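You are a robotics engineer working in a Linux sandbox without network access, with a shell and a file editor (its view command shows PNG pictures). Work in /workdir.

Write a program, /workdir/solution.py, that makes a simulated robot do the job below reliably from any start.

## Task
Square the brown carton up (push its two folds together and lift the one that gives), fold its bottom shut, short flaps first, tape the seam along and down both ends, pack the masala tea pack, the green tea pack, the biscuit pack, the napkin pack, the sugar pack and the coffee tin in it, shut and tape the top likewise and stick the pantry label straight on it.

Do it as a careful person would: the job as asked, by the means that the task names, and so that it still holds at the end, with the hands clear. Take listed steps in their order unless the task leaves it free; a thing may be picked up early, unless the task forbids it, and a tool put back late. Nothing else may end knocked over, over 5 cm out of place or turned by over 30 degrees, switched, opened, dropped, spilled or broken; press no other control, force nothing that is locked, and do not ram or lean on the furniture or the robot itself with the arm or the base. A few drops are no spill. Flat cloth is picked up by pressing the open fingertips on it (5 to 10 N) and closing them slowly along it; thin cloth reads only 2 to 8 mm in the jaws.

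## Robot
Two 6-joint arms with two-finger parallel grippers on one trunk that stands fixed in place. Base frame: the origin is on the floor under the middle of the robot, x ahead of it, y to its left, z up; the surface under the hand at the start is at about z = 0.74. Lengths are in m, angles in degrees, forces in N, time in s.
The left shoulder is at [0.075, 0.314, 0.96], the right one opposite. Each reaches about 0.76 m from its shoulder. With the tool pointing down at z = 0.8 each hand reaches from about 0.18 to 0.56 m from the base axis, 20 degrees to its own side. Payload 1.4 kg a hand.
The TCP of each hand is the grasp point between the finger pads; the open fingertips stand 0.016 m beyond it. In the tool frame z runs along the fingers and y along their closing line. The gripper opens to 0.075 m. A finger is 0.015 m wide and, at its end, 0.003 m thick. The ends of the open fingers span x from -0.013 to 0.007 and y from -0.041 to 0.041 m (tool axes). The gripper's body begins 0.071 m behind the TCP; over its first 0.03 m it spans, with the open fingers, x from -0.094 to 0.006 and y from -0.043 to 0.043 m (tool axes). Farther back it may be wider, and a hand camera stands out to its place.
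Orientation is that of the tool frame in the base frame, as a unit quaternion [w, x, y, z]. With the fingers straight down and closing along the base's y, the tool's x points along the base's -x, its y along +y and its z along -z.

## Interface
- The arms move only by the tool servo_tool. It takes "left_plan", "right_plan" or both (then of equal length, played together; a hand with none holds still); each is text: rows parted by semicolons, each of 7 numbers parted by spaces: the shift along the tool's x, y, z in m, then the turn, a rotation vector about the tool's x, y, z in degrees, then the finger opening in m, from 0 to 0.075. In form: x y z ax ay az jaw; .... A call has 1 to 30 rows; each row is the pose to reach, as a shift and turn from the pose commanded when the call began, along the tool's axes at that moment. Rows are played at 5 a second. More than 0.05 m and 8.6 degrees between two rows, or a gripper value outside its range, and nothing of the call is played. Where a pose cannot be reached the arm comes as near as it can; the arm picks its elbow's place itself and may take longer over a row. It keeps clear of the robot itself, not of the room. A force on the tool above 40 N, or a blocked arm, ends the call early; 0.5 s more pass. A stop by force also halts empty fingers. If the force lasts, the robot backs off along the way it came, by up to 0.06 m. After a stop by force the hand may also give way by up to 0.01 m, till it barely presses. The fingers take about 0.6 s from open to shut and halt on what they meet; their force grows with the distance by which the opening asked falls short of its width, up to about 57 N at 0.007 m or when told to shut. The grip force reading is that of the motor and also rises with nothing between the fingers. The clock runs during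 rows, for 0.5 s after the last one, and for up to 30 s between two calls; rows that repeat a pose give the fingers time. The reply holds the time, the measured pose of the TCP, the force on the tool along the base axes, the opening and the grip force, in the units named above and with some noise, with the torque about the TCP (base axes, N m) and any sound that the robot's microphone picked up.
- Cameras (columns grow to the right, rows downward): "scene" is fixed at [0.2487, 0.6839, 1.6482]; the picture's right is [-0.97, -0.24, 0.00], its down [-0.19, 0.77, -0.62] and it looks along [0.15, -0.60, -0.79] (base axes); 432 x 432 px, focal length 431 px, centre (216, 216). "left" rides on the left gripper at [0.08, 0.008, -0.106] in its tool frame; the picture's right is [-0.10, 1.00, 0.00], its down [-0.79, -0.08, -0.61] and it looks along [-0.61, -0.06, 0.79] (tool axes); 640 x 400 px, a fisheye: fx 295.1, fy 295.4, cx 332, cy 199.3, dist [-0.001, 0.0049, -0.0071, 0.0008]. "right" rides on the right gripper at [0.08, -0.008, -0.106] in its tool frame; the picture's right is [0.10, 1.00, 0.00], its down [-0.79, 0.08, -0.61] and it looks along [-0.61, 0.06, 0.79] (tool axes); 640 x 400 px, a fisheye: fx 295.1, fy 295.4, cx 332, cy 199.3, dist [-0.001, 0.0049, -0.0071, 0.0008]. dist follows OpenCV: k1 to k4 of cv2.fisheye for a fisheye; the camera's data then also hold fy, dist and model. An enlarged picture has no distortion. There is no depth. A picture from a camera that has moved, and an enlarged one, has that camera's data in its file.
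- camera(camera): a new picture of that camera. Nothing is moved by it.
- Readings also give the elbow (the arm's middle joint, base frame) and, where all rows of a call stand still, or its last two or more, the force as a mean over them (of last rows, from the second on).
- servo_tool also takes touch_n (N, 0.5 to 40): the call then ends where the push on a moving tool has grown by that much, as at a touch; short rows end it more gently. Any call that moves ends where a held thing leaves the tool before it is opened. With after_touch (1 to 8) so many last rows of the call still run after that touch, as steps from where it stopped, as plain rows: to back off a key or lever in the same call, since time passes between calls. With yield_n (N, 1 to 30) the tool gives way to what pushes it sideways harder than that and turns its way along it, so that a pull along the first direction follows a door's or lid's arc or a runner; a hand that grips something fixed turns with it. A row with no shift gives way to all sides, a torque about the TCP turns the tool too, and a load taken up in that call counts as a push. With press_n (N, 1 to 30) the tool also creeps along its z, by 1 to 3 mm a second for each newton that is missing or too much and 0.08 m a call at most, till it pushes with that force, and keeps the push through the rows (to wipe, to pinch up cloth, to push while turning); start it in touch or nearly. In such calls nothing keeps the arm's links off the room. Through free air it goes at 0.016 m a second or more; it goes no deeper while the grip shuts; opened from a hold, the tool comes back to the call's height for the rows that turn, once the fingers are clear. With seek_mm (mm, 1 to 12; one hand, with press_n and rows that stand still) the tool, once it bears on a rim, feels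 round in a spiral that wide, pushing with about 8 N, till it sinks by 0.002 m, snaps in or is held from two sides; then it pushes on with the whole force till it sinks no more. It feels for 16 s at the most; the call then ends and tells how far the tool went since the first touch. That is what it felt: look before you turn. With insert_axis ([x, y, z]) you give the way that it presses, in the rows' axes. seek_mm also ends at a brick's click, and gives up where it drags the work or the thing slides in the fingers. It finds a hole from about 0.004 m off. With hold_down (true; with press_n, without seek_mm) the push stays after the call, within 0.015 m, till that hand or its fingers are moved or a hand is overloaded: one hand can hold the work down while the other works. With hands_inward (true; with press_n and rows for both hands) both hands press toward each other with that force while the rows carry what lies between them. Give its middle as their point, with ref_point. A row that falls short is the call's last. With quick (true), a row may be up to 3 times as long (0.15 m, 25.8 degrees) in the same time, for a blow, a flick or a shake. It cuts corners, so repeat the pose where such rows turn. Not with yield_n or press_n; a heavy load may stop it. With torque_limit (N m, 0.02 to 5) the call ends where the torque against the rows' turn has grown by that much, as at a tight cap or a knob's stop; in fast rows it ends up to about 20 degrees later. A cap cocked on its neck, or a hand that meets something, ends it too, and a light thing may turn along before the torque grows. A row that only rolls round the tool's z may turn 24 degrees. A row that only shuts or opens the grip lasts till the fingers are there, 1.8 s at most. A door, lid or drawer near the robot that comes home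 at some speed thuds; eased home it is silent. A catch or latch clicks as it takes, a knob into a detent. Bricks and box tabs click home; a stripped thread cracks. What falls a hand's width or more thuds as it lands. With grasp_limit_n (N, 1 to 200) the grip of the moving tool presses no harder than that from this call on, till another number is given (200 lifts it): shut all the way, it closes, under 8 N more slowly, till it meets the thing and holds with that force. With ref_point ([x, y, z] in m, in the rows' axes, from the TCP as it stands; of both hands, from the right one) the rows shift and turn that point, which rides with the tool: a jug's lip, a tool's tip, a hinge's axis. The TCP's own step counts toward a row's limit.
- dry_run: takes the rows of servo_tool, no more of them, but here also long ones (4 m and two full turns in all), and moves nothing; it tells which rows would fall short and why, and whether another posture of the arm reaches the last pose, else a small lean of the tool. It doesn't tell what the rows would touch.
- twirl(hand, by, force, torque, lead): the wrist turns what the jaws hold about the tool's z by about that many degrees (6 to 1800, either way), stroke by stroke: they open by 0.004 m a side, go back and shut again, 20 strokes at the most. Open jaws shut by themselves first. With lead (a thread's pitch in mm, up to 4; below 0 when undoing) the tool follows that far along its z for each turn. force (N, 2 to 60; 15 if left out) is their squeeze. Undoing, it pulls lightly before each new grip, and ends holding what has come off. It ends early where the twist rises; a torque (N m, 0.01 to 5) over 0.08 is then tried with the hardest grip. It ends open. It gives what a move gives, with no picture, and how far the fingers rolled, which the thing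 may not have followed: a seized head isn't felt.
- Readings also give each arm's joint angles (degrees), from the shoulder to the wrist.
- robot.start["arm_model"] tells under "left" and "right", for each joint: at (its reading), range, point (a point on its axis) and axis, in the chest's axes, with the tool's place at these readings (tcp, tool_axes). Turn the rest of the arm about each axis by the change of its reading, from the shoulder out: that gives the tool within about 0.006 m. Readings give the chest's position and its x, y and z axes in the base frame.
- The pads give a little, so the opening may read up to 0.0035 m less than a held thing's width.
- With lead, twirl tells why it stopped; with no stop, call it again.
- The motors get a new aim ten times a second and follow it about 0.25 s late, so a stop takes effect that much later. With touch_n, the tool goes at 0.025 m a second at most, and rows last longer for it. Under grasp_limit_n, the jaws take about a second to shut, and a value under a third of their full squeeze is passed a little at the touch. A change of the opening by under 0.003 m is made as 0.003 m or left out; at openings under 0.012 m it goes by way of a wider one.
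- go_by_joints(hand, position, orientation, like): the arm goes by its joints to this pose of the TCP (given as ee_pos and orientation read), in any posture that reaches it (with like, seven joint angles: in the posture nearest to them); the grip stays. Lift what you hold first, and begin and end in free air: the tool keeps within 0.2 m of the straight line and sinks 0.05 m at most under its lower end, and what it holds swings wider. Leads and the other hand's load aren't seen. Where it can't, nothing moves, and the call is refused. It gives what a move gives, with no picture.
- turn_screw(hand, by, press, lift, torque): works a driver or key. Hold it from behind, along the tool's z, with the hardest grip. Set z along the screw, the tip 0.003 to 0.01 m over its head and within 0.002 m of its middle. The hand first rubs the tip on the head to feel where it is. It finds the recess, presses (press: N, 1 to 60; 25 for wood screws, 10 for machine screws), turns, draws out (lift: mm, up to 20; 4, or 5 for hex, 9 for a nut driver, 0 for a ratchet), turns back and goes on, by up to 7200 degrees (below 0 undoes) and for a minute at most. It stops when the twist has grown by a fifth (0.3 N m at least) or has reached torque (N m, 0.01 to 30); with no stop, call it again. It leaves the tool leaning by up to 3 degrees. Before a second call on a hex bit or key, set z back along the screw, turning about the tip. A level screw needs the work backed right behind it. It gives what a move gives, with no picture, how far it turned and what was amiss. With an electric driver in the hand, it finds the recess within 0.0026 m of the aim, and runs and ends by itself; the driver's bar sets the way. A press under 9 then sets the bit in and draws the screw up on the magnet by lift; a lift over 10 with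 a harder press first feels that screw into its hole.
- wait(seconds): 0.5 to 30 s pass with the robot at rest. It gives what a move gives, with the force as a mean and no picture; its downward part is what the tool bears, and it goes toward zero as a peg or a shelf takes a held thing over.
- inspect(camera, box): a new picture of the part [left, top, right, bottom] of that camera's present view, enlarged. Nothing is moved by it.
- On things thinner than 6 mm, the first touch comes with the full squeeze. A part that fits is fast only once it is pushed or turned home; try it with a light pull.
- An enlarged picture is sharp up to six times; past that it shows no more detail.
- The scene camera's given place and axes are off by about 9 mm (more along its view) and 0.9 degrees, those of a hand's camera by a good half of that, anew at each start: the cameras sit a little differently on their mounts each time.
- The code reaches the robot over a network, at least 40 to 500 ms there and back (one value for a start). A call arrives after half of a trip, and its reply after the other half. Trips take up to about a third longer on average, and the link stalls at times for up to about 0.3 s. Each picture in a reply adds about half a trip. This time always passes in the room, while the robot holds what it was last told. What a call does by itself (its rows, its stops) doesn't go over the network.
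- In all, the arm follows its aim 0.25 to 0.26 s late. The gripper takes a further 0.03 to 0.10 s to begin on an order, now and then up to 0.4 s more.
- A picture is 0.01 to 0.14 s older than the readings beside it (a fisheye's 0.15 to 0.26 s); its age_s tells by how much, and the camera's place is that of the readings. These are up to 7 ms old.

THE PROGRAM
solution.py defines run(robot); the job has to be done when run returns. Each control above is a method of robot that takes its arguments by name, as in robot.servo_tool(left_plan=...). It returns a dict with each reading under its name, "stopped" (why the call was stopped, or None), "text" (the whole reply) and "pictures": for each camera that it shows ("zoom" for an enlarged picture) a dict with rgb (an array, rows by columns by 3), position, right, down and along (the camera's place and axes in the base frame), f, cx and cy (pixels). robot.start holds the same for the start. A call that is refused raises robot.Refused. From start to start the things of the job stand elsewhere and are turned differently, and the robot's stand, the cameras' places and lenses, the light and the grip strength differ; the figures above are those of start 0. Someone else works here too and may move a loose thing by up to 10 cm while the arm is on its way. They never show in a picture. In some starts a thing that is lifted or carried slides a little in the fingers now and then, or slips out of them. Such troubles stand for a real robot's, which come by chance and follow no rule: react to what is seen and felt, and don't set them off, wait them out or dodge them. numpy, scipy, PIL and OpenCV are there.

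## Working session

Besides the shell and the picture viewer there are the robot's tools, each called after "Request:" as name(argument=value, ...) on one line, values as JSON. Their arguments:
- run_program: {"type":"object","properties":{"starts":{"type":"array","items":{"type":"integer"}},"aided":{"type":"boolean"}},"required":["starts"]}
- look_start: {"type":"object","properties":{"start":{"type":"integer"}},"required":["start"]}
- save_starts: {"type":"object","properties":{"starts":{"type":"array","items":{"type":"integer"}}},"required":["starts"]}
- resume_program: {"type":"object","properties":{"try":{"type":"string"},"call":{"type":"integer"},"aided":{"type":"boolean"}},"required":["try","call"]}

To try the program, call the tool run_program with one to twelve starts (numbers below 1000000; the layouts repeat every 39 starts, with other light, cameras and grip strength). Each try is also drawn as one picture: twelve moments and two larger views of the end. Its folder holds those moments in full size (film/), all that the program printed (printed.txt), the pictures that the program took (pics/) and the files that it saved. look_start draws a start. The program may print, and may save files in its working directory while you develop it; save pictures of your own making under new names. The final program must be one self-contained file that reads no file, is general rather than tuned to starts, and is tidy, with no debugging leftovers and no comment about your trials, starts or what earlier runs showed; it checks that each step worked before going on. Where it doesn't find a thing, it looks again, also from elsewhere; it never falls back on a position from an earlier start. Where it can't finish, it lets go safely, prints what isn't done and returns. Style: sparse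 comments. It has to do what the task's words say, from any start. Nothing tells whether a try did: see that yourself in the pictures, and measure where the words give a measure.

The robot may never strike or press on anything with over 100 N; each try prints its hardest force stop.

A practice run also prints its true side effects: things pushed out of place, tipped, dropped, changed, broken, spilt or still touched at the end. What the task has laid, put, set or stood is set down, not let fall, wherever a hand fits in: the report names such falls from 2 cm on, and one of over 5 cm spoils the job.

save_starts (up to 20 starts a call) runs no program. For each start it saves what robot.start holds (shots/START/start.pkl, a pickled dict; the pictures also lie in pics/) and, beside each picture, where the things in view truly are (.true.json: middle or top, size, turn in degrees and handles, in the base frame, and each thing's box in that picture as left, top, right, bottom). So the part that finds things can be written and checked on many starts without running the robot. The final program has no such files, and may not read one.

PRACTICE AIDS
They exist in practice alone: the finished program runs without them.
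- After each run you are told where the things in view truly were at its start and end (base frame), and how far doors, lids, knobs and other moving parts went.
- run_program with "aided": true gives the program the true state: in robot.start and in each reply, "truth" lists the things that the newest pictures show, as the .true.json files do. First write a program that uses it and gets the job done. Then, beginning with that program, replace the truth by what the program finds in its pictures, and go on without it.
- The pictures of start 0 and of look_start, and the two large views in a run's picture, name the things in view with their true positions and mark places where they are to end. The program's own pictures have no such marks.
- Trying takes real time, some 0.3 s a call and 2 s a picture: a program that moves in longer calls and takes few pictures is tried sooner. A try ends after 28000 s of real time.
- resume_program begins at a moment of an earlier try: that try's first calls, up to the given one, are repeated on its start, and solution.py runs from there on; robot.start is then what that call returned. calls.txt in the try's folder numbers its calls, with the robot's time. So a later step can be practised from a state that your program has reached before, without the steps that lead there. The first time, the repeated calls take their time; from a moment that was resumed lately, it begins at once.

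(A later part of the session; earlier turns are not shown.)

```bash
cd /workdir && cat src/g_goods.py src/h_square.py
```

```text
SOFT = 11
TILTS = (0, 10, -10, 20, -20, 30, -30, 40)
AT_END = ((30, -0.021), (35, -0.016), (26, -0.024))
PACKING = {'masala tea pack': AT_END, 'green tea pack': AT_END, 'biscuit pack': AT_END,
           'napkin pack': ((-1, 0.026), (-4, 0.02)), 'sugar pack': ((-1, 0.011), (-4, 0.005)), TIN: ((-2, 0), (1, 0.004))}


def twins(name, pose):
    """The poses in which a good looks the same."""
    return [pose @ Pose(0 * Z, rot(Z, a)) for a in range(0, 360, 30 if name == TIN else 180)]


def grip_on(name, tilt, offset=0.0, lean=0):
    """The hand's pose in a good's frame."""
    height, R = GOODS[name][1][2], rot(X, lean) @ leaned(0, tilt)
    return Pose(vec(offset, 0, height / 2 - min(0.021, height - 0.01)) - R @ TIP, R)


def opening(name, slack):
    return min(OPEN, GOODS[name][1][1] + 2 * slack)


def hold_at(rig, hand, name, pose, grip, boxes):
    """The hand's pose with this grip on a good that stands at this pose, or None if it doesn't fit there."""
    for twin in twins(name, pose):
        at = twin @ grip
        if all(rig.clearance(hand, at.shifted(up * Z), boxes, opening(name, 0.008)) > 0.007 for up in (0.06, 0)):
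            return at
    return None


def ways_to_take(rig, hand, name, pose, boxes, leans=(0, 12, -12)):
    for lean, tilt in itertools.product(leans, TILTS):
        if hold_at(rig, hand, name, pose, grip_on(name, tilt, 0, lean), boxes):
            yield tilt, 0.0, lean


def look_down(rig, hand, at, tilt, boxes):
    """A pose over this tilted one from which the camera sees a good's top."""
    poses = (Pose(at.p + 0.08 * Z, at.R @ rot(Y, max(tilt - less, 0))) for less in (5, 15, 25))
    return next((p for p in poses if rig.clearance(hand, p, boxes, OPEN) > 0.02), at.shifted(0.06 * Z))


def see_good(rig, scene, name, hand):
    """Looks at a good from where the hand is. True if it is about where it was thought to be."""
    old = scene.goods[name]
    others = [(pose, GOODS[n][1] / 2) for n, pose in scene.goods.items() if n != name]
    pose, quality = find_good(Sight(rig, [rig.look(hand)]), name, others, old)
    if quality < 0.55:
        find_again(rig, scene, name)
        return False
    scene.goods[name] = Pose(pose.p, old.R if name == TIN else pose.R)
    return np.linalg.norm(pose.p - old.p) < 0.025 and (name == TIN or abs(wrap(yaw_of(pose) - yaw_of(old), 180)) < 25)


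def look_for(rig, scene, name):
    """Searches the table for a good and notes where it is. False if it isn't there."""
    for postures in ((1, 2, 4, 6), (0, 3, 5, 6)):
        sight = look_round(rig, scene, postures)
        sight.blank(scene.carton.outline() if scene.carton else [])
        pose, quality = find_good(sight, name, scene.boxes(name, 'carton'))
        if quality > 0.55:
            scene.goods[name] = pose.shifted(SHEET_TOP * Z * scene.on_sheet(pose.p))
            return True
    return False


def find_again(rig, scene, name):
    if not look_for(rig, scene, name):
        raise Failed(f'the {name} was lost')


def undisturbed(rig, scene):
    """Looks whether the loose things still stand where they did, and notes where not."""
    sight, same = look_round(rig, scene), True
    for name, old in scene.goods.items():
        pose, quality = find_good(sight, name, scene.boxes(name), old)
        if quality > 0.7 and np.linalg.norm(pose.p - old.p) > 0.015:
            scene.goods[name], same = pose, False
    pose, quality = find_gun(sight, scene.boxes('gun'))
    if quality > 0.6 and np.linalg.norm(pose.p - scene.gun.p) > 0.02:
        scene.gun = pose
    return same


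def pick(rig, scene, name, hand, way):
    """Takes a good and lifts it a little. Returns the grip, or None if the good has moved or was missed."""
    boxes, size = scene.boxes(name), GOODS[name][1]
    at = hold_at(rig, hand, name, scene.goods[name], grip_on(name, *way), boxes)
    rest(rig, scene, HANDS[hand == 'left'])
    rig.travel(hand, look_down(rig, hand, at, way[0], boxes), scene.boxes(), jaw=OPEN)
    if not see_good(rig, scene, name, hand):
        return None
    at = min((twin @ grip_on(name, *way) for twin in twins(name, scene.goods[name])), key=lambda p: angle(p.R, at.R))
    jaw = next((j for j in (opening(name, 0.014), opening(name, 0.011)) if rig.clearance(hand, at, boxes, j) > 0.007), opening(name, 0.008))
    rig.move(**{hand: [at.shifted(0.06 * Z), (at.shifted(0.035 * Z), jaw)]}, speed=0.1)
    trim = rig.settle(hand, at.shifted(0.035 * Z), within=0.003)
    rig.move(**{hand: at.shifted(trim)}, speed=0.06)
    if not rig.ended and rig.pose(hand).p[2] < at.p[2] + 0.009:
        rig.settle(hand, at, within=0.003)
        rig.move(**{hand: [0.0] * 6}, grasp_limit_n=SOFT)
        if abs(rig.width(hand) - size[1]) < 0.008:
            grip = (at @ grip_on(name, *way).inv()).inv() @ Pose(rig.pose(hand).p, at.R)
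            grip = Pose(grip.p * (1, 0, 1), grip_on(name, way[0]).R) if not way[2] else grip_on(name, *way[:2])
            rig.move(**{hand: rig.cmd[hand].shifted(0.06 * Z)}, speed=0.08)
            if holding(rig, hand, name):
                rig.load[hand] = np.c_[grip.inv() @ (CORNERS * (size / 2 - 0.006)), np.full(8, 0.006)]
                return grip
    rig.move(**{hand: [jaw, jaw, at.shifted(0.07 * Z)]}, speed=0.1)
    return None


def holding(rig, hand, name):
    return rig.width(hand) > GOODS[name][1][1] - 0.012


def let_go(rig, hand, jaw):
    rig.load[hand] = None
    rig.move(**{hand: [jaw] * 4})


def put(rig, scene, name, hand, grip, goal):
    """Carries a good to a pose on the table and sets it down. False if it slipped out on the way."""
    boxes = scene.boxes(name)
    at = hold_at(rig, hand, name, goal, grip, boxes) or max((twin @ grip for twin in twins(name, goal)), key=lambda p: rig.clearance(hand, p, boxes))
    rig.travel(hand, at.shifted(0.06 * Z), boxes, speed=0.15)
    if not holding(rig, hand, name):
        rig.load[hand] = None
        find_again(rig, scene, name)
        return False
    rig.move(**{hand: at.shifted(0.015 * Z)}, speed=0.08)
    trim = rig.settle(hand, at.shifted(0.015 * Z), within=0.003)
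    rig.move(**{hand: at.shifted(trim - 0.003 * Z)}, speed=0.04)
    let_go(rig, hand, opening(name, 0.008))
    rig.move(**{hand: at.shifted(0.06 * Z)}, speed=0.1)
    scene.goods[name] = goal
    return True


def free_spots(scene, name, zones, spacing):
    """Poses on the table, clear of these zones and with room for the fingers, the nearest first."""
    size, here = GOODS[name][1], scene.goods[name].p
    spaces = [cv2.distanceTransform(free.astype(np.uint8), cv2.DIST_L2, 5) * 0.005 - size[1] / 2 - margin for free, margin in (
        (outside(scene.boxes(name)), spacing), (outside(zones) & (scene.inland(TABLETOP) > 0.006), 0.004))]
    space, spots = np.minimum(*spaces), []
    for yaw in (0,) if name == TIN else range(0, 180, 30):
        i, j = np.round((size[0] - size[1] + 0.01) / 0.01 * vec(cosd(yaw), sind(yaw))).astype(int)
        free = np.minimum.reduce([np.roll(space, (s * i, s * j), (0, 1)) for s in (-1, 0, 1)])[::2, ::2] > 0
        spots += [flat((*p[:2], yaw), TABLE + size[2] / 2) for p in TABLETOP[::2, ::2][free] if p[1] > 0 and math.hypot(p[0] - 0.06, p[1] - 0.3) < 0.57]
    return sorted(spots, key=lambda s: np.linalg.norm(s.p - here))


def handy(rig, name, pose, boxes):
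    return next(ways_to_take(rig, 'left', name, pose, boxes, (0,)), None) is not None


def packing_way(rig, name, pose, boxes):
    """A grip on a good that stands here with which the left hand also fits into the carton."""
    return next(((*way, 0) for way in PACKING[name] if hold_at(rig, 'left', name, pose, grip_on(name, *way), boxes)), None)


def plan_carry(rig, scene, name, spots, hands=HANDS):
    """The hand, its way of gripping and the goal with which a good gets to the first spot that will do."""
    boxes = scene.boxes(name)
    ways = [(hand, way) for hand in hands for way in itertools.islice(ways_to_take(rig, hand, name, scene.goods[name], boxes), 4)]
    for spot in spots if ways else ():
        for hand, way in ways:
            if hold_at(rig, hand, name, spot, grip_on(name, way[0]), boxes):
                return hand, way, spot
    return None


def fingertip_on(rig, hand, points, boxes):
    """The hand's axes for pressing its shut fingertips down on all of these points."""
    for tilt, roll in itertools.product((20, 30, 40, 50, 57, 64), (0, 60, -60, 90, -90)):
        R = leaned(heading(rig.arm[hand], points[0]), tilt, roll)
        if all(rig.clearance(hand, against(p, Z, R), boxes, tips=False) > 0.008 for p in (points[0] + 0.035 * Z, points[0], points[-1])):
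            return R
    return None


def pressed_along(rig, hand, path, press, pull):
    """Commands under which the fingertips press down and then pull along a path."""
    way = unit(path[-1].p - path[0].p)
    return [rig.arm[hand].braced(p, [(p @ TIP, press * Z - (k > 0) * pull * way)]) for k, p in enumerate(path)]


def plan_drag(rig, scene, name):
    """The hand, its axes and the goal with which a good is drawn to where it is easier to take."""
    start, boxes, size = scene.goods[name], scene.boxes(name), GOODS[name][1]
    outline = np.c_[CORNERS * (size / 2 - 0.012) * (1, 1, 0), np.full(8, 0.012)]
    outline = np.vstack([outline[::2], outline[::2] * (0, 1, 1, 1)])

    def room(pose):
        return gap(np.c_[pose @ outline[:, :3] - (size[2] / 2 - 0.003) * Z, outline[:, 3]], boxes)

    options = []
    for hand, heading in itertools.product(HANDS, range(90, 271, 15)):
        for far in np.arange(0.015, 0.25, 0.015):
            goal = start.shifted(far * rot(Z, heading) @ X)
            if room(goal) < min(0.008, room(start)) or scene.inland(goal.p) < 0.05:
                break
            reach = np.linalg.norm((goal.p - rig.arm[hand].base)[:2])
            if far > 0.025:
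                options.append((max(reach, 0.47) + 0.15 * far + 0.02 * (hand == 'right') + max(0.03 - room(goal), 0), hand, goal))
    options.sort(key=lambda o: o[0])
    for sure in (True, False):
        for _, hand, goal in options[:150]:
            if not sure or next(ways_to_take(rig, hand, name, goal, boxes), None):
                R = fingertip_on(rig, hand, [p @ (size[2] / 2 * Z) for p in (start, goal)], boxes)
                if R is not None:
                    return hand, R, goal
    return None


def drag(rig, scene, name, hand, R, goal):
    """Presses the shut fingertips on a good and draws it over the table."""
    top = GOODS[name][1][2] / 2 * Z
    rest(rig, scene, HANDS[hand == 'left'])
    rig.travel(hand, against(scene.goods[name].p + top + 0.03 * Z, Z, R), scene.boxes(), jaw=OPEN)
    if not see_good(rig, scene, name, hand):
        return
    start, way = scene.goods[name], goal.p - scene.goods[name].p
    above = against(start.p + top + 0.012 * Z - 0.005 * unit(way), Z, R)
    rig.move(**{hand: [0.0, 0.0, above]}, speed=0.08)
    rig.settle(hand, above, within=0.003)
    if rig.touch(hand, -Z, 0.035):
        at = rig.pose(hand)
        rig.move(**{hand: pressed_along(rig, hand, [at.shifted(t * way) for t in np.linspace(0, 1, 6)], 4, 1.5)}, speed=0.05)
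        scene.goods[name] = start.shifted((rig.pose(hand).p - at.p) * (1, 1, 0))
    rig.move(**{hand: [rig.pose(hand), (rig.pose(hand).shifted(0.05 * Z), OPEN)]}, speed=0.08)
    see_good(rig, scene, name, hand)


def in_zones(name, pose, zones):
    return not outside(zones)[~outside([(pose, GOODS[name][1] / 2 - 0.009)])].all()


def plan_clearing(rig, scene, name, zones, later):
    """The next move that brings a good nearer to a free spot where the left hand can take it later."""
    boxes = scene.boxes(name, 'carton') + later
    spots = (s for spacing in (0.03, 0.016) for s in free_spots(scene, name, zones, spacing) if s.p[1] > 0.21 or handy(rig, name, s, boxes))
    if plan := plan_carry(rig, scene, name, spots, ['left']):
        return plan
    if scene.goods[name].p[1] < 0.05 and not any(scene.on_sheet(p.p) for p in scene.goods.values()):
        z = TABLE + SHEET_TOP + GOODS[name][1][2] / 2
        spots = [flat((x, y, yaw), z) for x in (0.32, 0.35, 0.38, 0.29, 0.41, 0.44) for y in (0, -0.04) for yaw in (90, 60, 120, 0, 30, 150)]
        return plan_carry(rig, scene, name, (s for s in spots if scene.on_sheet(s.p, 0.05) and handy(rig, name, s, scene.boxes(name))), ['right'])
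    return None


def clear(rig, scene, zones, later, urgent=None):
    """Moves the goods out of the zones, to where they can be taken while the boxes in later stand on the table."""
    for _ in range(24):
        if urgent:
            todo = [n for n, p in scene.goods.items() if in_zones(n, p, urgent)]
        else:
            todo = [n for n, p in scene.goods.items()
                    if in_zones(n, p, zones) or p.p[1] < 0.2 and not handy(rig, n, p, scene.boxes(n, 'carton') + later)]
        if not todo:
            return
        todo.sort(key=lambda n: (not scene.on_sheet(scene.goods[n].p), -scene.goods[n].p[1]))
        for name in todo:
            if plan := plan_clearing(rig, scene, name, zones, later):
                if grip := pick(rig, scene, name, *plan[:2]):
                    put(rig, scene, name, plan[0], grip, plan[2])
                break
        else:
            name, plan = next(((n, plan) for n in todo if (plan := plan_drag(rig, scene, n))), (None, None))
            if plan is None:
                break
            drag(rig, scene, name, *plan)
    raise Failed('no room could be made for the carton')


POKE = vec(-0.003, -OPEN / 2, 0.016)


def poke_at(y, z, tilt=18):
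    """The open hand, in the flat carton's frame, with its outer fingertip at this place."""
    R = rot(X, tilt) @ leaned()
    return Pose(vec(0, y, z) - R @ POKE, R)


def plan_stations(scene):
    """Where the flat carton is squared up, where the carton is worked on and where it is packed."""
    solid = scene.boxes('carton', *GOODS)
    edge = np.array([(x, y, 0.01, 0) for x in np.linspace(-0.135, 0.135, 10) for y in np.linspace(-0.297, 0.127, 15)])
    poke = np.c_[poke_at(-0.318, 0) @ hand_shape(OPEN)[:, :3], hand_shape(OPEN)[:, 3]]

    def room(pose, balls):
        return gap(np.c_[pose @ balls[:, :3], balls[:, 3]], solid)

    least = min(room(scene.sheet, edge) - 0.002, 0.008)
    options = [flat((x, y, yaw), TABLE) for x in np.arange(0.34, 0.43, 0.01) for y in np.arange(-0.06, 0.07, 0.01) for yaw in (0, -8, 8)]
    options.sort(key=lambda p: abs(p.p[0] - max(0.36, scene.low[0] + 0.07)) + 0.5 * p.p[1] + abs(yaw_of(p)) / 300)
    for berth, pose in itertools.product((0.028, 0.018, 0.008), options):
        if room(pose, edge) > 0.012 and room(pose, poke) > berth and all(room(scene.sheet.toward(pose, t), edge) > least for t in (0.1, 0.25, 0.5, 0.75)):
            x = max(0.35, scene.low[0] + 0.1)
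            return pose, flat((x, -0.03, 0), TABLE), flat((x - 0.02, 0, 0), TABLE)
    raise Failed('there is no room for the flat carton')


def slide_sheet(rig, scene, goal):
    """Both hands press their fingertips on the flat carton and slide it."""
    for _ in range(4):
        start = see_sheet(rig, scene)
        if np.linalg.norm(start.p - goal.p) < 0.014 and angle(start.R, goal.R) < 4:
            return
        paths = {}
        for hand, y in (('left', 0.07), ('right', -0.2)):
            spot = vec(np.clip(0.38 - (start.p[0] + goal.p[0]) / 2, -0.09, 0.09), y, SHEET_TOP)
            points = [start.toward(goal, t) @ spot for t in np.linspace(0, 1, 6)]
            R = fingertip_on(rig, hand, points, scene.boxes('carton'))
            if R is None:
                raise Failed('the flat carton is out of reach')
            above = against(points[0] + 0.014 * Z, Z, R)
            rig.travel(hand, above.shifted(0.02 * Z), scene.boxes(), jaw=0.0)
            rig.move(**{hand: above}, speed=0.08)
            rig.touch(hand, -Z, 0.04)
            paths[hand] = [rig.pose(hand).shifted(p - points[0]) for p in points]
        rig.move(**{h: pressed_along(rig, h, paths[h], 5, 1.8) for h in HANDS}, speed=0.06)
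        rig.move(**{h: [rig.pose(h), rig.pose(h).shifted(0.05 * Z)] for h in HANDS}, speed=0.08)
        scene.sheet = goal
    raise Failed('the flat carton could not be brought into place')


def lying_on(sheet, skew):
    return Carton(sheet @ Pose(vec(-HIGH / 2, 0, (WIDE + CARD) / 2), LYING)).skewed(skew)


def fold_open(rig, scene, sheet, start, height, hold):
    """One fingertip backs the left fold. The other hand pushes the right fold up and over, till the creases have set."""
    pivot, floor = -LONG / 2, 0.0

    def backing(y, z, tilt=-35):
        return against(sheet @ vec(0, y, z), Z, sheet.R @ rot(X, tilt) @ leaned())

    def poking(y, z, tilt=18, push=0.0, press=0.0):
        at = sheet @ poke_at(y, z, tilt)
        return rig.arm['right'].braced(at, [(at @ POKE, -push * sheet.R[:, 1]), (at @ (POKE + OPEN * Y), press * Z)])

    def tip():
        return sheet.inv() @ (rig.pose('right') @ POKE)

    def swung(a, firm=1.0, away=0.0):
        """The fingers astride the fold, with the wall raised by this angle."""
        depth, tilt = np.interp(a, (10, 45), (-0.004, 0.015)), np.interp(a, (12, 45), (18, 12))
        push = np.interp(a, (20, 30, 45, 65, 100, 104, 135), (15, 13, 8, 4.5, 4, 2, 1))
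        press = np.interp(a, (12, 30, 85, 100, 104, 135), (0, 1, 3, 6, 8, 5))
        y = pivot - WIDE * cosd(a) + depth * min(0.2, cosd(a) / sind(a)) - CARD / 2 * (a > 45)
        return poking(y - away, floor + CARD + WIDE * sind(a) - depth + away, tilt, firm * push, firm * press)

    rig.travel('left', backing(0.141, 0.04), scene.boxes(), jaw=0.0)
    rig.travel('right', swung(start, 0, 0.03) if start > 15 else poking(-0.318, 0.045), scene.boxes(), jaw=OPEN)
    rig.move(left=backing(0.141, 0.012), speed=0.06)
    rig.move(left=backing(0.141, -0.009), speed=0.04)
    if start <= 15:
        rig.move(right=poking(-0.318, 0.014), speed=0.06)
        rig.touch('right', -Z, 0.04)
        floor = min(tip()[2], 0.003) - 0.0008
        rig.move(right=poking(-0.318, floor + height + 0.002), speed=0.03)
        sag = floor + height - tip()[2]
        rig.move(right=poking(-0.258, floor + height + 0.002 + sag), speed=0.04)
        pivot = tip()[1] + WIDE - 0.003
        rig.move(right=poking(tip()[1], floor + height + 0.006, 18, 9), speed=0.06); rp(rig,'poked')
    else:
        rig.move(right=swung(start, 0), speed=0.06)
    rig.move(right=[swung(a) for a in (12, 20, 30, 45, 55) if a > start] or swung(start), speed=0.06); rp(rig,f'55 {tip()} {pivot:.3f}')
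    if pivot < 0.031 - LONG / 2 and tip()[1] > pivot - WIDE * cosd(42):
        rig.move(right=[swung(a) for a in (65, 85, 100, 104) if a > start], speed=0.08); rp(rig,104)
        rig.move(left=[backing(0.19, 0.03, -40), backing(0.25, 0.1, -45), backing(0.30, 0.2, -45)])
        rig.move(right=[swung(a) for a in (120, 134)], speed=0.08); rp(rig,135)
        rig.wait(hold); rp(rig,'held')
        rig.move(right=[swung(a, 0.15) for a in (132, 120, 105, 92)] + [swung(85, 0), swung(85, 0, 0.04)], speed=0.08)
        return 0.0
    rig.move(right=[swung(30, 0.2), swung(12, 0), swung(12, 0, 0.03)], speed=0.08)
    rig.move(left=backing(0.15, 0.05))
    return -85.0


def square_up(rig, scene):
    sheet, start = see_sheet(rig, scene), 0
    for height, hold in ((0.010, 30), (0.008, 30), (0.012, 30), (0.009, 30), (0.011, 30)):
        scene.carton, scene.sheet = lying_on(sheet, fold_open(rig, scene, sheet, start, height, hold)), None
        carton = see_carton(rig, scene, skews=(0, -15, -35, -55, -70, -85))
        if carton.skew > -4:
            return
        start, sheet = 90 + carton.skew, flat((*carton.skewed(0).middle()[:2], carton.yaw()), TABLE)
    raise Failed('the carton could not be squared up')


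def make_room(rig, scene):
    """Clears the middle of the table and brings the flat carton there."""
    undisturbed(rig, scene)
    square, scene.bench, scene.stowage = plan_stations(scene)
    zones = [box_of(square, block((-0.145, -0.36, 0), (0.145, 0.14, 0))), box_of(square, block((-0.05, 0, 0), (0.07, 0.175, 0))),
             (flat((0.4, scene.bench.p[1], 0), TABLE), vec(0.12, 0.15, 0)), (scene.stowage, vec(0.1, 0.175, 0))]
    zones += [(scene.bench @ flat((0, 0, yaw), 0), vec(0.07, 0.16, 0)) for yaw in (0, 45, 90, 135)]
    later = [(scene.stowage.shifted(0.093 * Z), vec(0.09, 0.13, 0.093))]
    sweep = [box_of(scene.sheet.toward(square, t), SHEET[0] * (1.06, 1.03, 1) + 0.004 * Y) for t in (0.1, 0.4, 0.7, 1)]
    clear(rig, scene, zones + sweep, later, urgent=sweep)
    slide_sheet(rig, scene, square)
    for _ in range(3):
        clear(rig, scene, zones, later)
        if undisturbed(rig, scene):
            break
```

```bash
cd /workdir && cat src/m_label.py; grep -n "^GOODS" -A12 src/d_vision.py; cat tools/t_clear.py; cat mk.sh tools/ed.py
```

```text
PINCH, DROOP = -0.042, 14
PEELING = ((-0.055, 0.012), (-0.072, 0.04), (-0.085, 0.085), (-0.085, 0.125))


def label_pinch(label, way, along=PINCH, up=0.0):
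    """The hand's pose with its fingertips above and below a spot on the label's middle line."""
    pitch, swerve, flip = way
    R = label.R @ rot(Y, pitch)
    R = frame(R @ rot(Z, swerve) @ X, y=flip * R[:, 2])
    return Pose(label @ vec(along, 0, up) - R @ TIP, R)


def label_place(carton, side):
    """On a long flap, beside the seam and along it."""
    return carton.pose @ Pose(vec(side * 0.043, -0.01, CARD / 2), rot(Z, 90))


def laying(place, way, slope):
    """The hand's pose with the label's free end at its place and the rest rising at this slope."""
    return label_pinch(place, (25, *way[1:]), 0.057 - 0.1 * cosd(slope), 0.1 * sind(slope))


def fit_label(sight, guess, steps):
    """Fits the label's outline. The steps are those of its place and of its turns about its own axes."""
    def pose(x):
        return guess @ Pose(x[:3], from_rotvec(np.radians(x[3:])))

    def evidence(p):
        return 2 * np.clip(p.light / 0.3 + 0.3, 0, 1) * (np.linalg.norm(p.tint, axis=2) < 0.3) - 1

    fit = Fit(sight.patches(guess.p, 0.1, 200), evidence, lambda x: [pose(x) @ LABEL], [np.zeros(6)], steps)
    return pose(fit.x), fit.quality


def plan_label(rig, scene):
    """The way to pinch the label and the flap to stick it on, with which both taking and laying are easy."""
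    boxes, options = scene.boxes('label', 'carton'), []
    for way in itertools.product((25, 32, 40, 48, 18), (0, -15, 15, -30, 30), (1, -1)):
        poses = [label_pinch(scene.label, way, *step) for step in ((-0.095, 0.015), (PINCH, 0), PEELING[-1])]
        taking = min(ease(rig, 'right', p, scene.boxes('label'), shape=hand_shape(0.04)) for p in poses) - abs(way[0] - 25) / 4 - abs(way[1]) / 6
        for side in (1, -1):
            poses = [laying(label_place(scene.carton, side), way, slope) for slope in (4, 55)]
            options.append((taking + min(ease(rig, 'right', p, boxes) for p in poses), way, side))
    score, way, side = max(options, key=lambda o: o[0]); print('label plan',round(score),way,side)
    if score < -60:
        raise Failed('the label is out of reach')
    return way, side


def take_label(rig, scene, way):
    """Pinches the end of the label that overhangs the feeder and peels the label off. False if it was not there."""
    rest(rig, scene, 'left')
    rig.travel('right', label_pinch(scene.label, way, -0.095, 0.015), scene.boxes(), jaw=0.04)
    label, quality = fit_label(Sight(rig, [rig.look('right')]), scene.label, (0.005, 0.005, 0.003, 0, 0, 4)); print('label',label,quality,rig.robot.T['pantry label']['centre'])
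    if quality < 0.7 or np.linalg.norm(label.p - scene.label.p) > 0.03:
        return False
    rig.move(right=label_pinch(label, way, -0.075), speed=0.06)
    rig.move(right=label_pinch(label, way).shifted(rig.settle('right', label_pinch(label, way, -0.075))), speed=0.04)
    trim = rig.settle('right', label_pinch(label, way))
    rig.move(right=[0.02, 0.01, 0.0, 0.0, 0.0], grasp_limit_n=30); ls(rig,'shut')
    rig.move(right=[label_pinch(label, way, *step).shifted(trim) for step in PEELING], speed=0.04); ls(rig,'peeled')
    return True


def show_label(rig, scene, way, place):
    """Brings the label over its place and looks how it hangs. Returns the way that it is truly held, or None."""
    hanging = label_pinch(Pose(0 * Z), (-DROOP, *way[1:])).inv()
    rig.load['right'] = np.c_[hanging @ np.array([(0, 0, 0), (0.035, 0.015, 0), (0.035, -0.015, 0)]), (0.04, 0.03, 0.03)]
    rig.travel('right', laying(place, way, 42).shifted(0.045 * Z), scene.boxes('label'), speed=0.1, spin=25)
    guess = rig.pose('right') @ hanging
    rig.travel('left', vantage(rig, 'left', guess @ LABEL, scene.boxes(), guess.R[:, 2]), scene.boxes(), jaw=OPEN)
    seen, quality = fit_label(Sight(rig, [rig.look('left')]), guess, (0.005, 0.005, 0, 0, 4, 4)); print('hanging',guess,seen,quality); ls(rig,'hang')
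    askew = yaw_of(guess.inv() @ seen)
    return (way[0], way[1] - askew * (abs(askew) > 4), way[2]) if quality > 0.5 else None


def dab(rig, place, along, force=0.0, up=0.0):
    """The command with which the left fingertips press on the label."""
    point = place @ vec(along, 0, up)
    return rig.arm['left'].braced(against(point, Z, place.R @ rot(Y, 20) @ frame(-Z, x=X)), [(point, force * Z)])


def lay_label(rig, scene, way, place):
    """The free end touches first. The left hand holds it while the right one lets go, then presses it on all over."""
    rig.travel('left', dab(rig, place, 0.08, 0, 0.07), scene.boxes(), jaw=0.0)
    above = laying(place, way, 42).shifted(0.015 * Z)
    rig.move(right=above, speed=0.05)
    trim = rig.settle('right', above)
    rig.move(right=[laying(place, way, slope).shifted(trim) for slope in (42, 34, 26, 18, 10, 5)], speed=0.03); ls(rig,'laid')
    rig.move(left=[dab(rig, place, along, *push) for along in (0.045, 0.015) for push in ((0, 0.012), (0,), (7,), (7,), (0,))][:-1], speed=0.05)
    held, rig.load['right'] = rig.cmd['right'].shifted(0.003 * Z), None
    rig.move(right=[(held, 0.012)] * 3 + [held.shifted(-0.035 * place.R[:, 0]), held @ Pose(-0.08 * Z)], speed=0.03); ls(rig,'free')
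    rest(rig, scene, 'right')
    rig.move(left=[dab(rig, place, 0.015), dab(rig, place, 0.015, 0, 0.012)], speed=0.05)
    for jaw, spots in ((0.0, np.linspace(0.052, -0.052, 9)), (0.054, np.linspace(-0.052, 0.052, 7))):
        rig.move(left=[(dab(rig, place, along, *push), jaw) for along in spots for push in ((0, 0.012), (0,), (7,), (7,), (0,), (0, 0.012))], speed=0.08); ls(rig,'dabbed')
    rig.move(left=dab(rig, place, 0.052, 0, 0.05))


def stick_label(rig, scene):
    bring(rig, scene, scene.bench, near=0.03, askew=8)
    for _ in range(4):
        way, side = plan_label(rig, scene)
        place = label_place(scene.carton, side)
        if take_label(rig, scene, way) and (way := show_label(rig, scene, way, place)):
            break
        rig.load['right'] = None
        scene.label = scene.sure('label', find_label(look_round(rig, scene, (2, 4, 5, 6), ['right'])))
    else:
        raise Failed('the label could not be taken')
    scene.label = None
    lay_label(rig, scene, way, place)
    place = label_place(see_carton(rig, scene), side)
    seen, quality = fit_label(scene.sight, place, (0.005, 0.005, 0, 0, 0, 4)); print('stuck',place,seen,quality); ls(rig,'end')
    if quality < 0.5 or angle(seen.R, place.R) > 8:
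        raise Failed('the label does not sit straight on the carton')
182:GOODS = {'masala tea pack': ('red', vec(0.085, 0.046, 0.040)), 'green tea pack': ('green', vec(0.085, 0.046, 0.040)),
183-         'biscuit pack': ('orange', vec(0.090, 0.040, 0.030)), TIN: ('yellow', vec(0.050, 0.050, 0.041)),
184-         'sugar pack': ('blue', vec(0.062, 0.042, 0.034)), 'napkin pack': ('blue', vec(0.088, 0.050, 0.026))}
185-GUN_HEIGHT, LABEL_HEIGHT = TABLE + 0.029, 0.815
186-GUN = [drum(0.053, -0.024, 0.024), block((-0.19, -0.039, -0.015), (-0.062, -0.015, 0.015))]
187-GUN_HEAD = block((0.04, -0.072, -0.027), (0.118, 0, 0.027))
188-SHEET_TOP = 0.011
189-SHEET = [block((-0.1355, -0.2965, 0), (0.1355, 0.1265, SHEET_TOP))]
190-LABEL, FEEDER = block((-0.057, -0.038, 0), (0.057, 0.038, 0)), block((-0.034, -0.059, -0.075), (0.086, 0.059, 0))
191-
192-
193-def find_good(sight, name, taken=(), near=None):
194-    """A good on the table or, if its last pose is given, near that and at that height."""
import sys,time; sys.path.insert(0,'/workdir/tools')
import lib
from lib import *
class Rb: start=S0
g=BaseRig(Rb)
log=[]
def pick(rig,S,n,h,way): log.append(f'{n[:3]}:{h[0]}{way[0]}/{way[2]}'); return True
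def put(rig,S,n,h,grip,goal): S.goods[n]=goal
def drag(rig,S,n,h,R,goal): log.append(f'{n[:3]}:DRAG{h[0]}{np.linalg.norm(goal.p-S.goods[n].p):.2f}'); S.goods[n]=goal
def slide_sheet(rig,S,P): log.append(f'[sheet {P.p[:2].round(2)} {yaw_of(P):.0f}]'); S.sheet=P
lib.undisturbed=lambda g,S:True
lib.pick,lib.put,lib.drag,lib.slide_sheet=pick,put,drag,slide_sheet
def fake(s):
    T=truths(s); S=object.__new__(Scene); S.carton=None; S.sheet=carton0(s)
    S.goods={n:Pose(T[n]['centre'],rot(Z,T[n]['yaw'])) for n in GOODS}
    t=T['pantry label']; S.label=Pose(t['centre'],rot(Z,wrap(t['yaw']+90,180)))
    c=S.sheet@SHEET[0]; S.gun=flat((max(.39,S.sheet.p[0]+.03),c[:,1].min()-.08,10),GUN_HEIGHT)
    px=max(max(p.p[0] for p in S.goods.values())+.06,.63)
    S.fixed=[box_of(Pose([px,.09,TABLE],rot(Y,30)),block((0,-.225,0),(.1,.225,.3))),box_of(S.label,FEEDER)]
    c=np.vstack([P@(CORNERS*h) for P,h in S.boxes()[2:]]); S.low,S.high=c[:,:2].min(0),c[:,:2].max(0); S.low[0]=max(S.low[0],.19); S.high[1]=max(S.high[1]+.03,.40)
    return S
def draw(S):
    im=np.full((300,400,3),255,np.uint8); px=lambda p:np.c_[(0.55-p[:,1])*400,(0.85-p[:,0])*400].astype(np.int32)
    for P,h in S.boxes(): cv2.polylines(im,[cv2.convexHull(px(P@(CORNERS*h)))],True,(0,0,0))
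    for P,h in Zs: cv2.polylines(im,[cv2.convexHull(px(P@(CORNERS*h)))],True,(255,0,0))
    cv2.rectangle(im,*map(tuple,px(np.array([S.low,S.high])).tolist()),(0,0,255)); return im
bad=[]; Zs=[]; _c=lib.clear
def cl(g,S,z,*a,**k): Zs[:]=z; return _c(g,S,z,*a,**k)
lib.clear=cl
if __name__=='__main__':
  for s in (map(int,sys.argv[1:]) if sys.argv[1:] else range(39)):
    S=fake(s); log.clear(); t0=time.time()
    try: make_room(g,S)
    except Failed as e: log.append('FAIL '+str(e))
    if 'FAIL' in log[-1]: bad.append(draw(S))
    print(s,f'{time.time()-t0:.0f}s',' '.join(log[:14]),log[-1] if len(log)>14 else '')
  if bad: save(grid(bad,3))
#!/bin/bash
cd /workdir; cat src/*.py exp/dev.py exp/dev2.py "$1" > solution.py; python3 -m py_compile solution.py
def sub(f,a,b):
    f='/workdir/'+f; s=open(f).read(); assert s.count(a)==1,(f,a,s.count(a)); open(f,'w').write(s.replace(a,b))
def between(f,a,b,new):
    f='/workdir/'+f; s=open(f).read(); i=s.index(a); j=s.index(b,i+1) if b else len(s); open(f,'w').write(s[:i]+new+s[j:])
```

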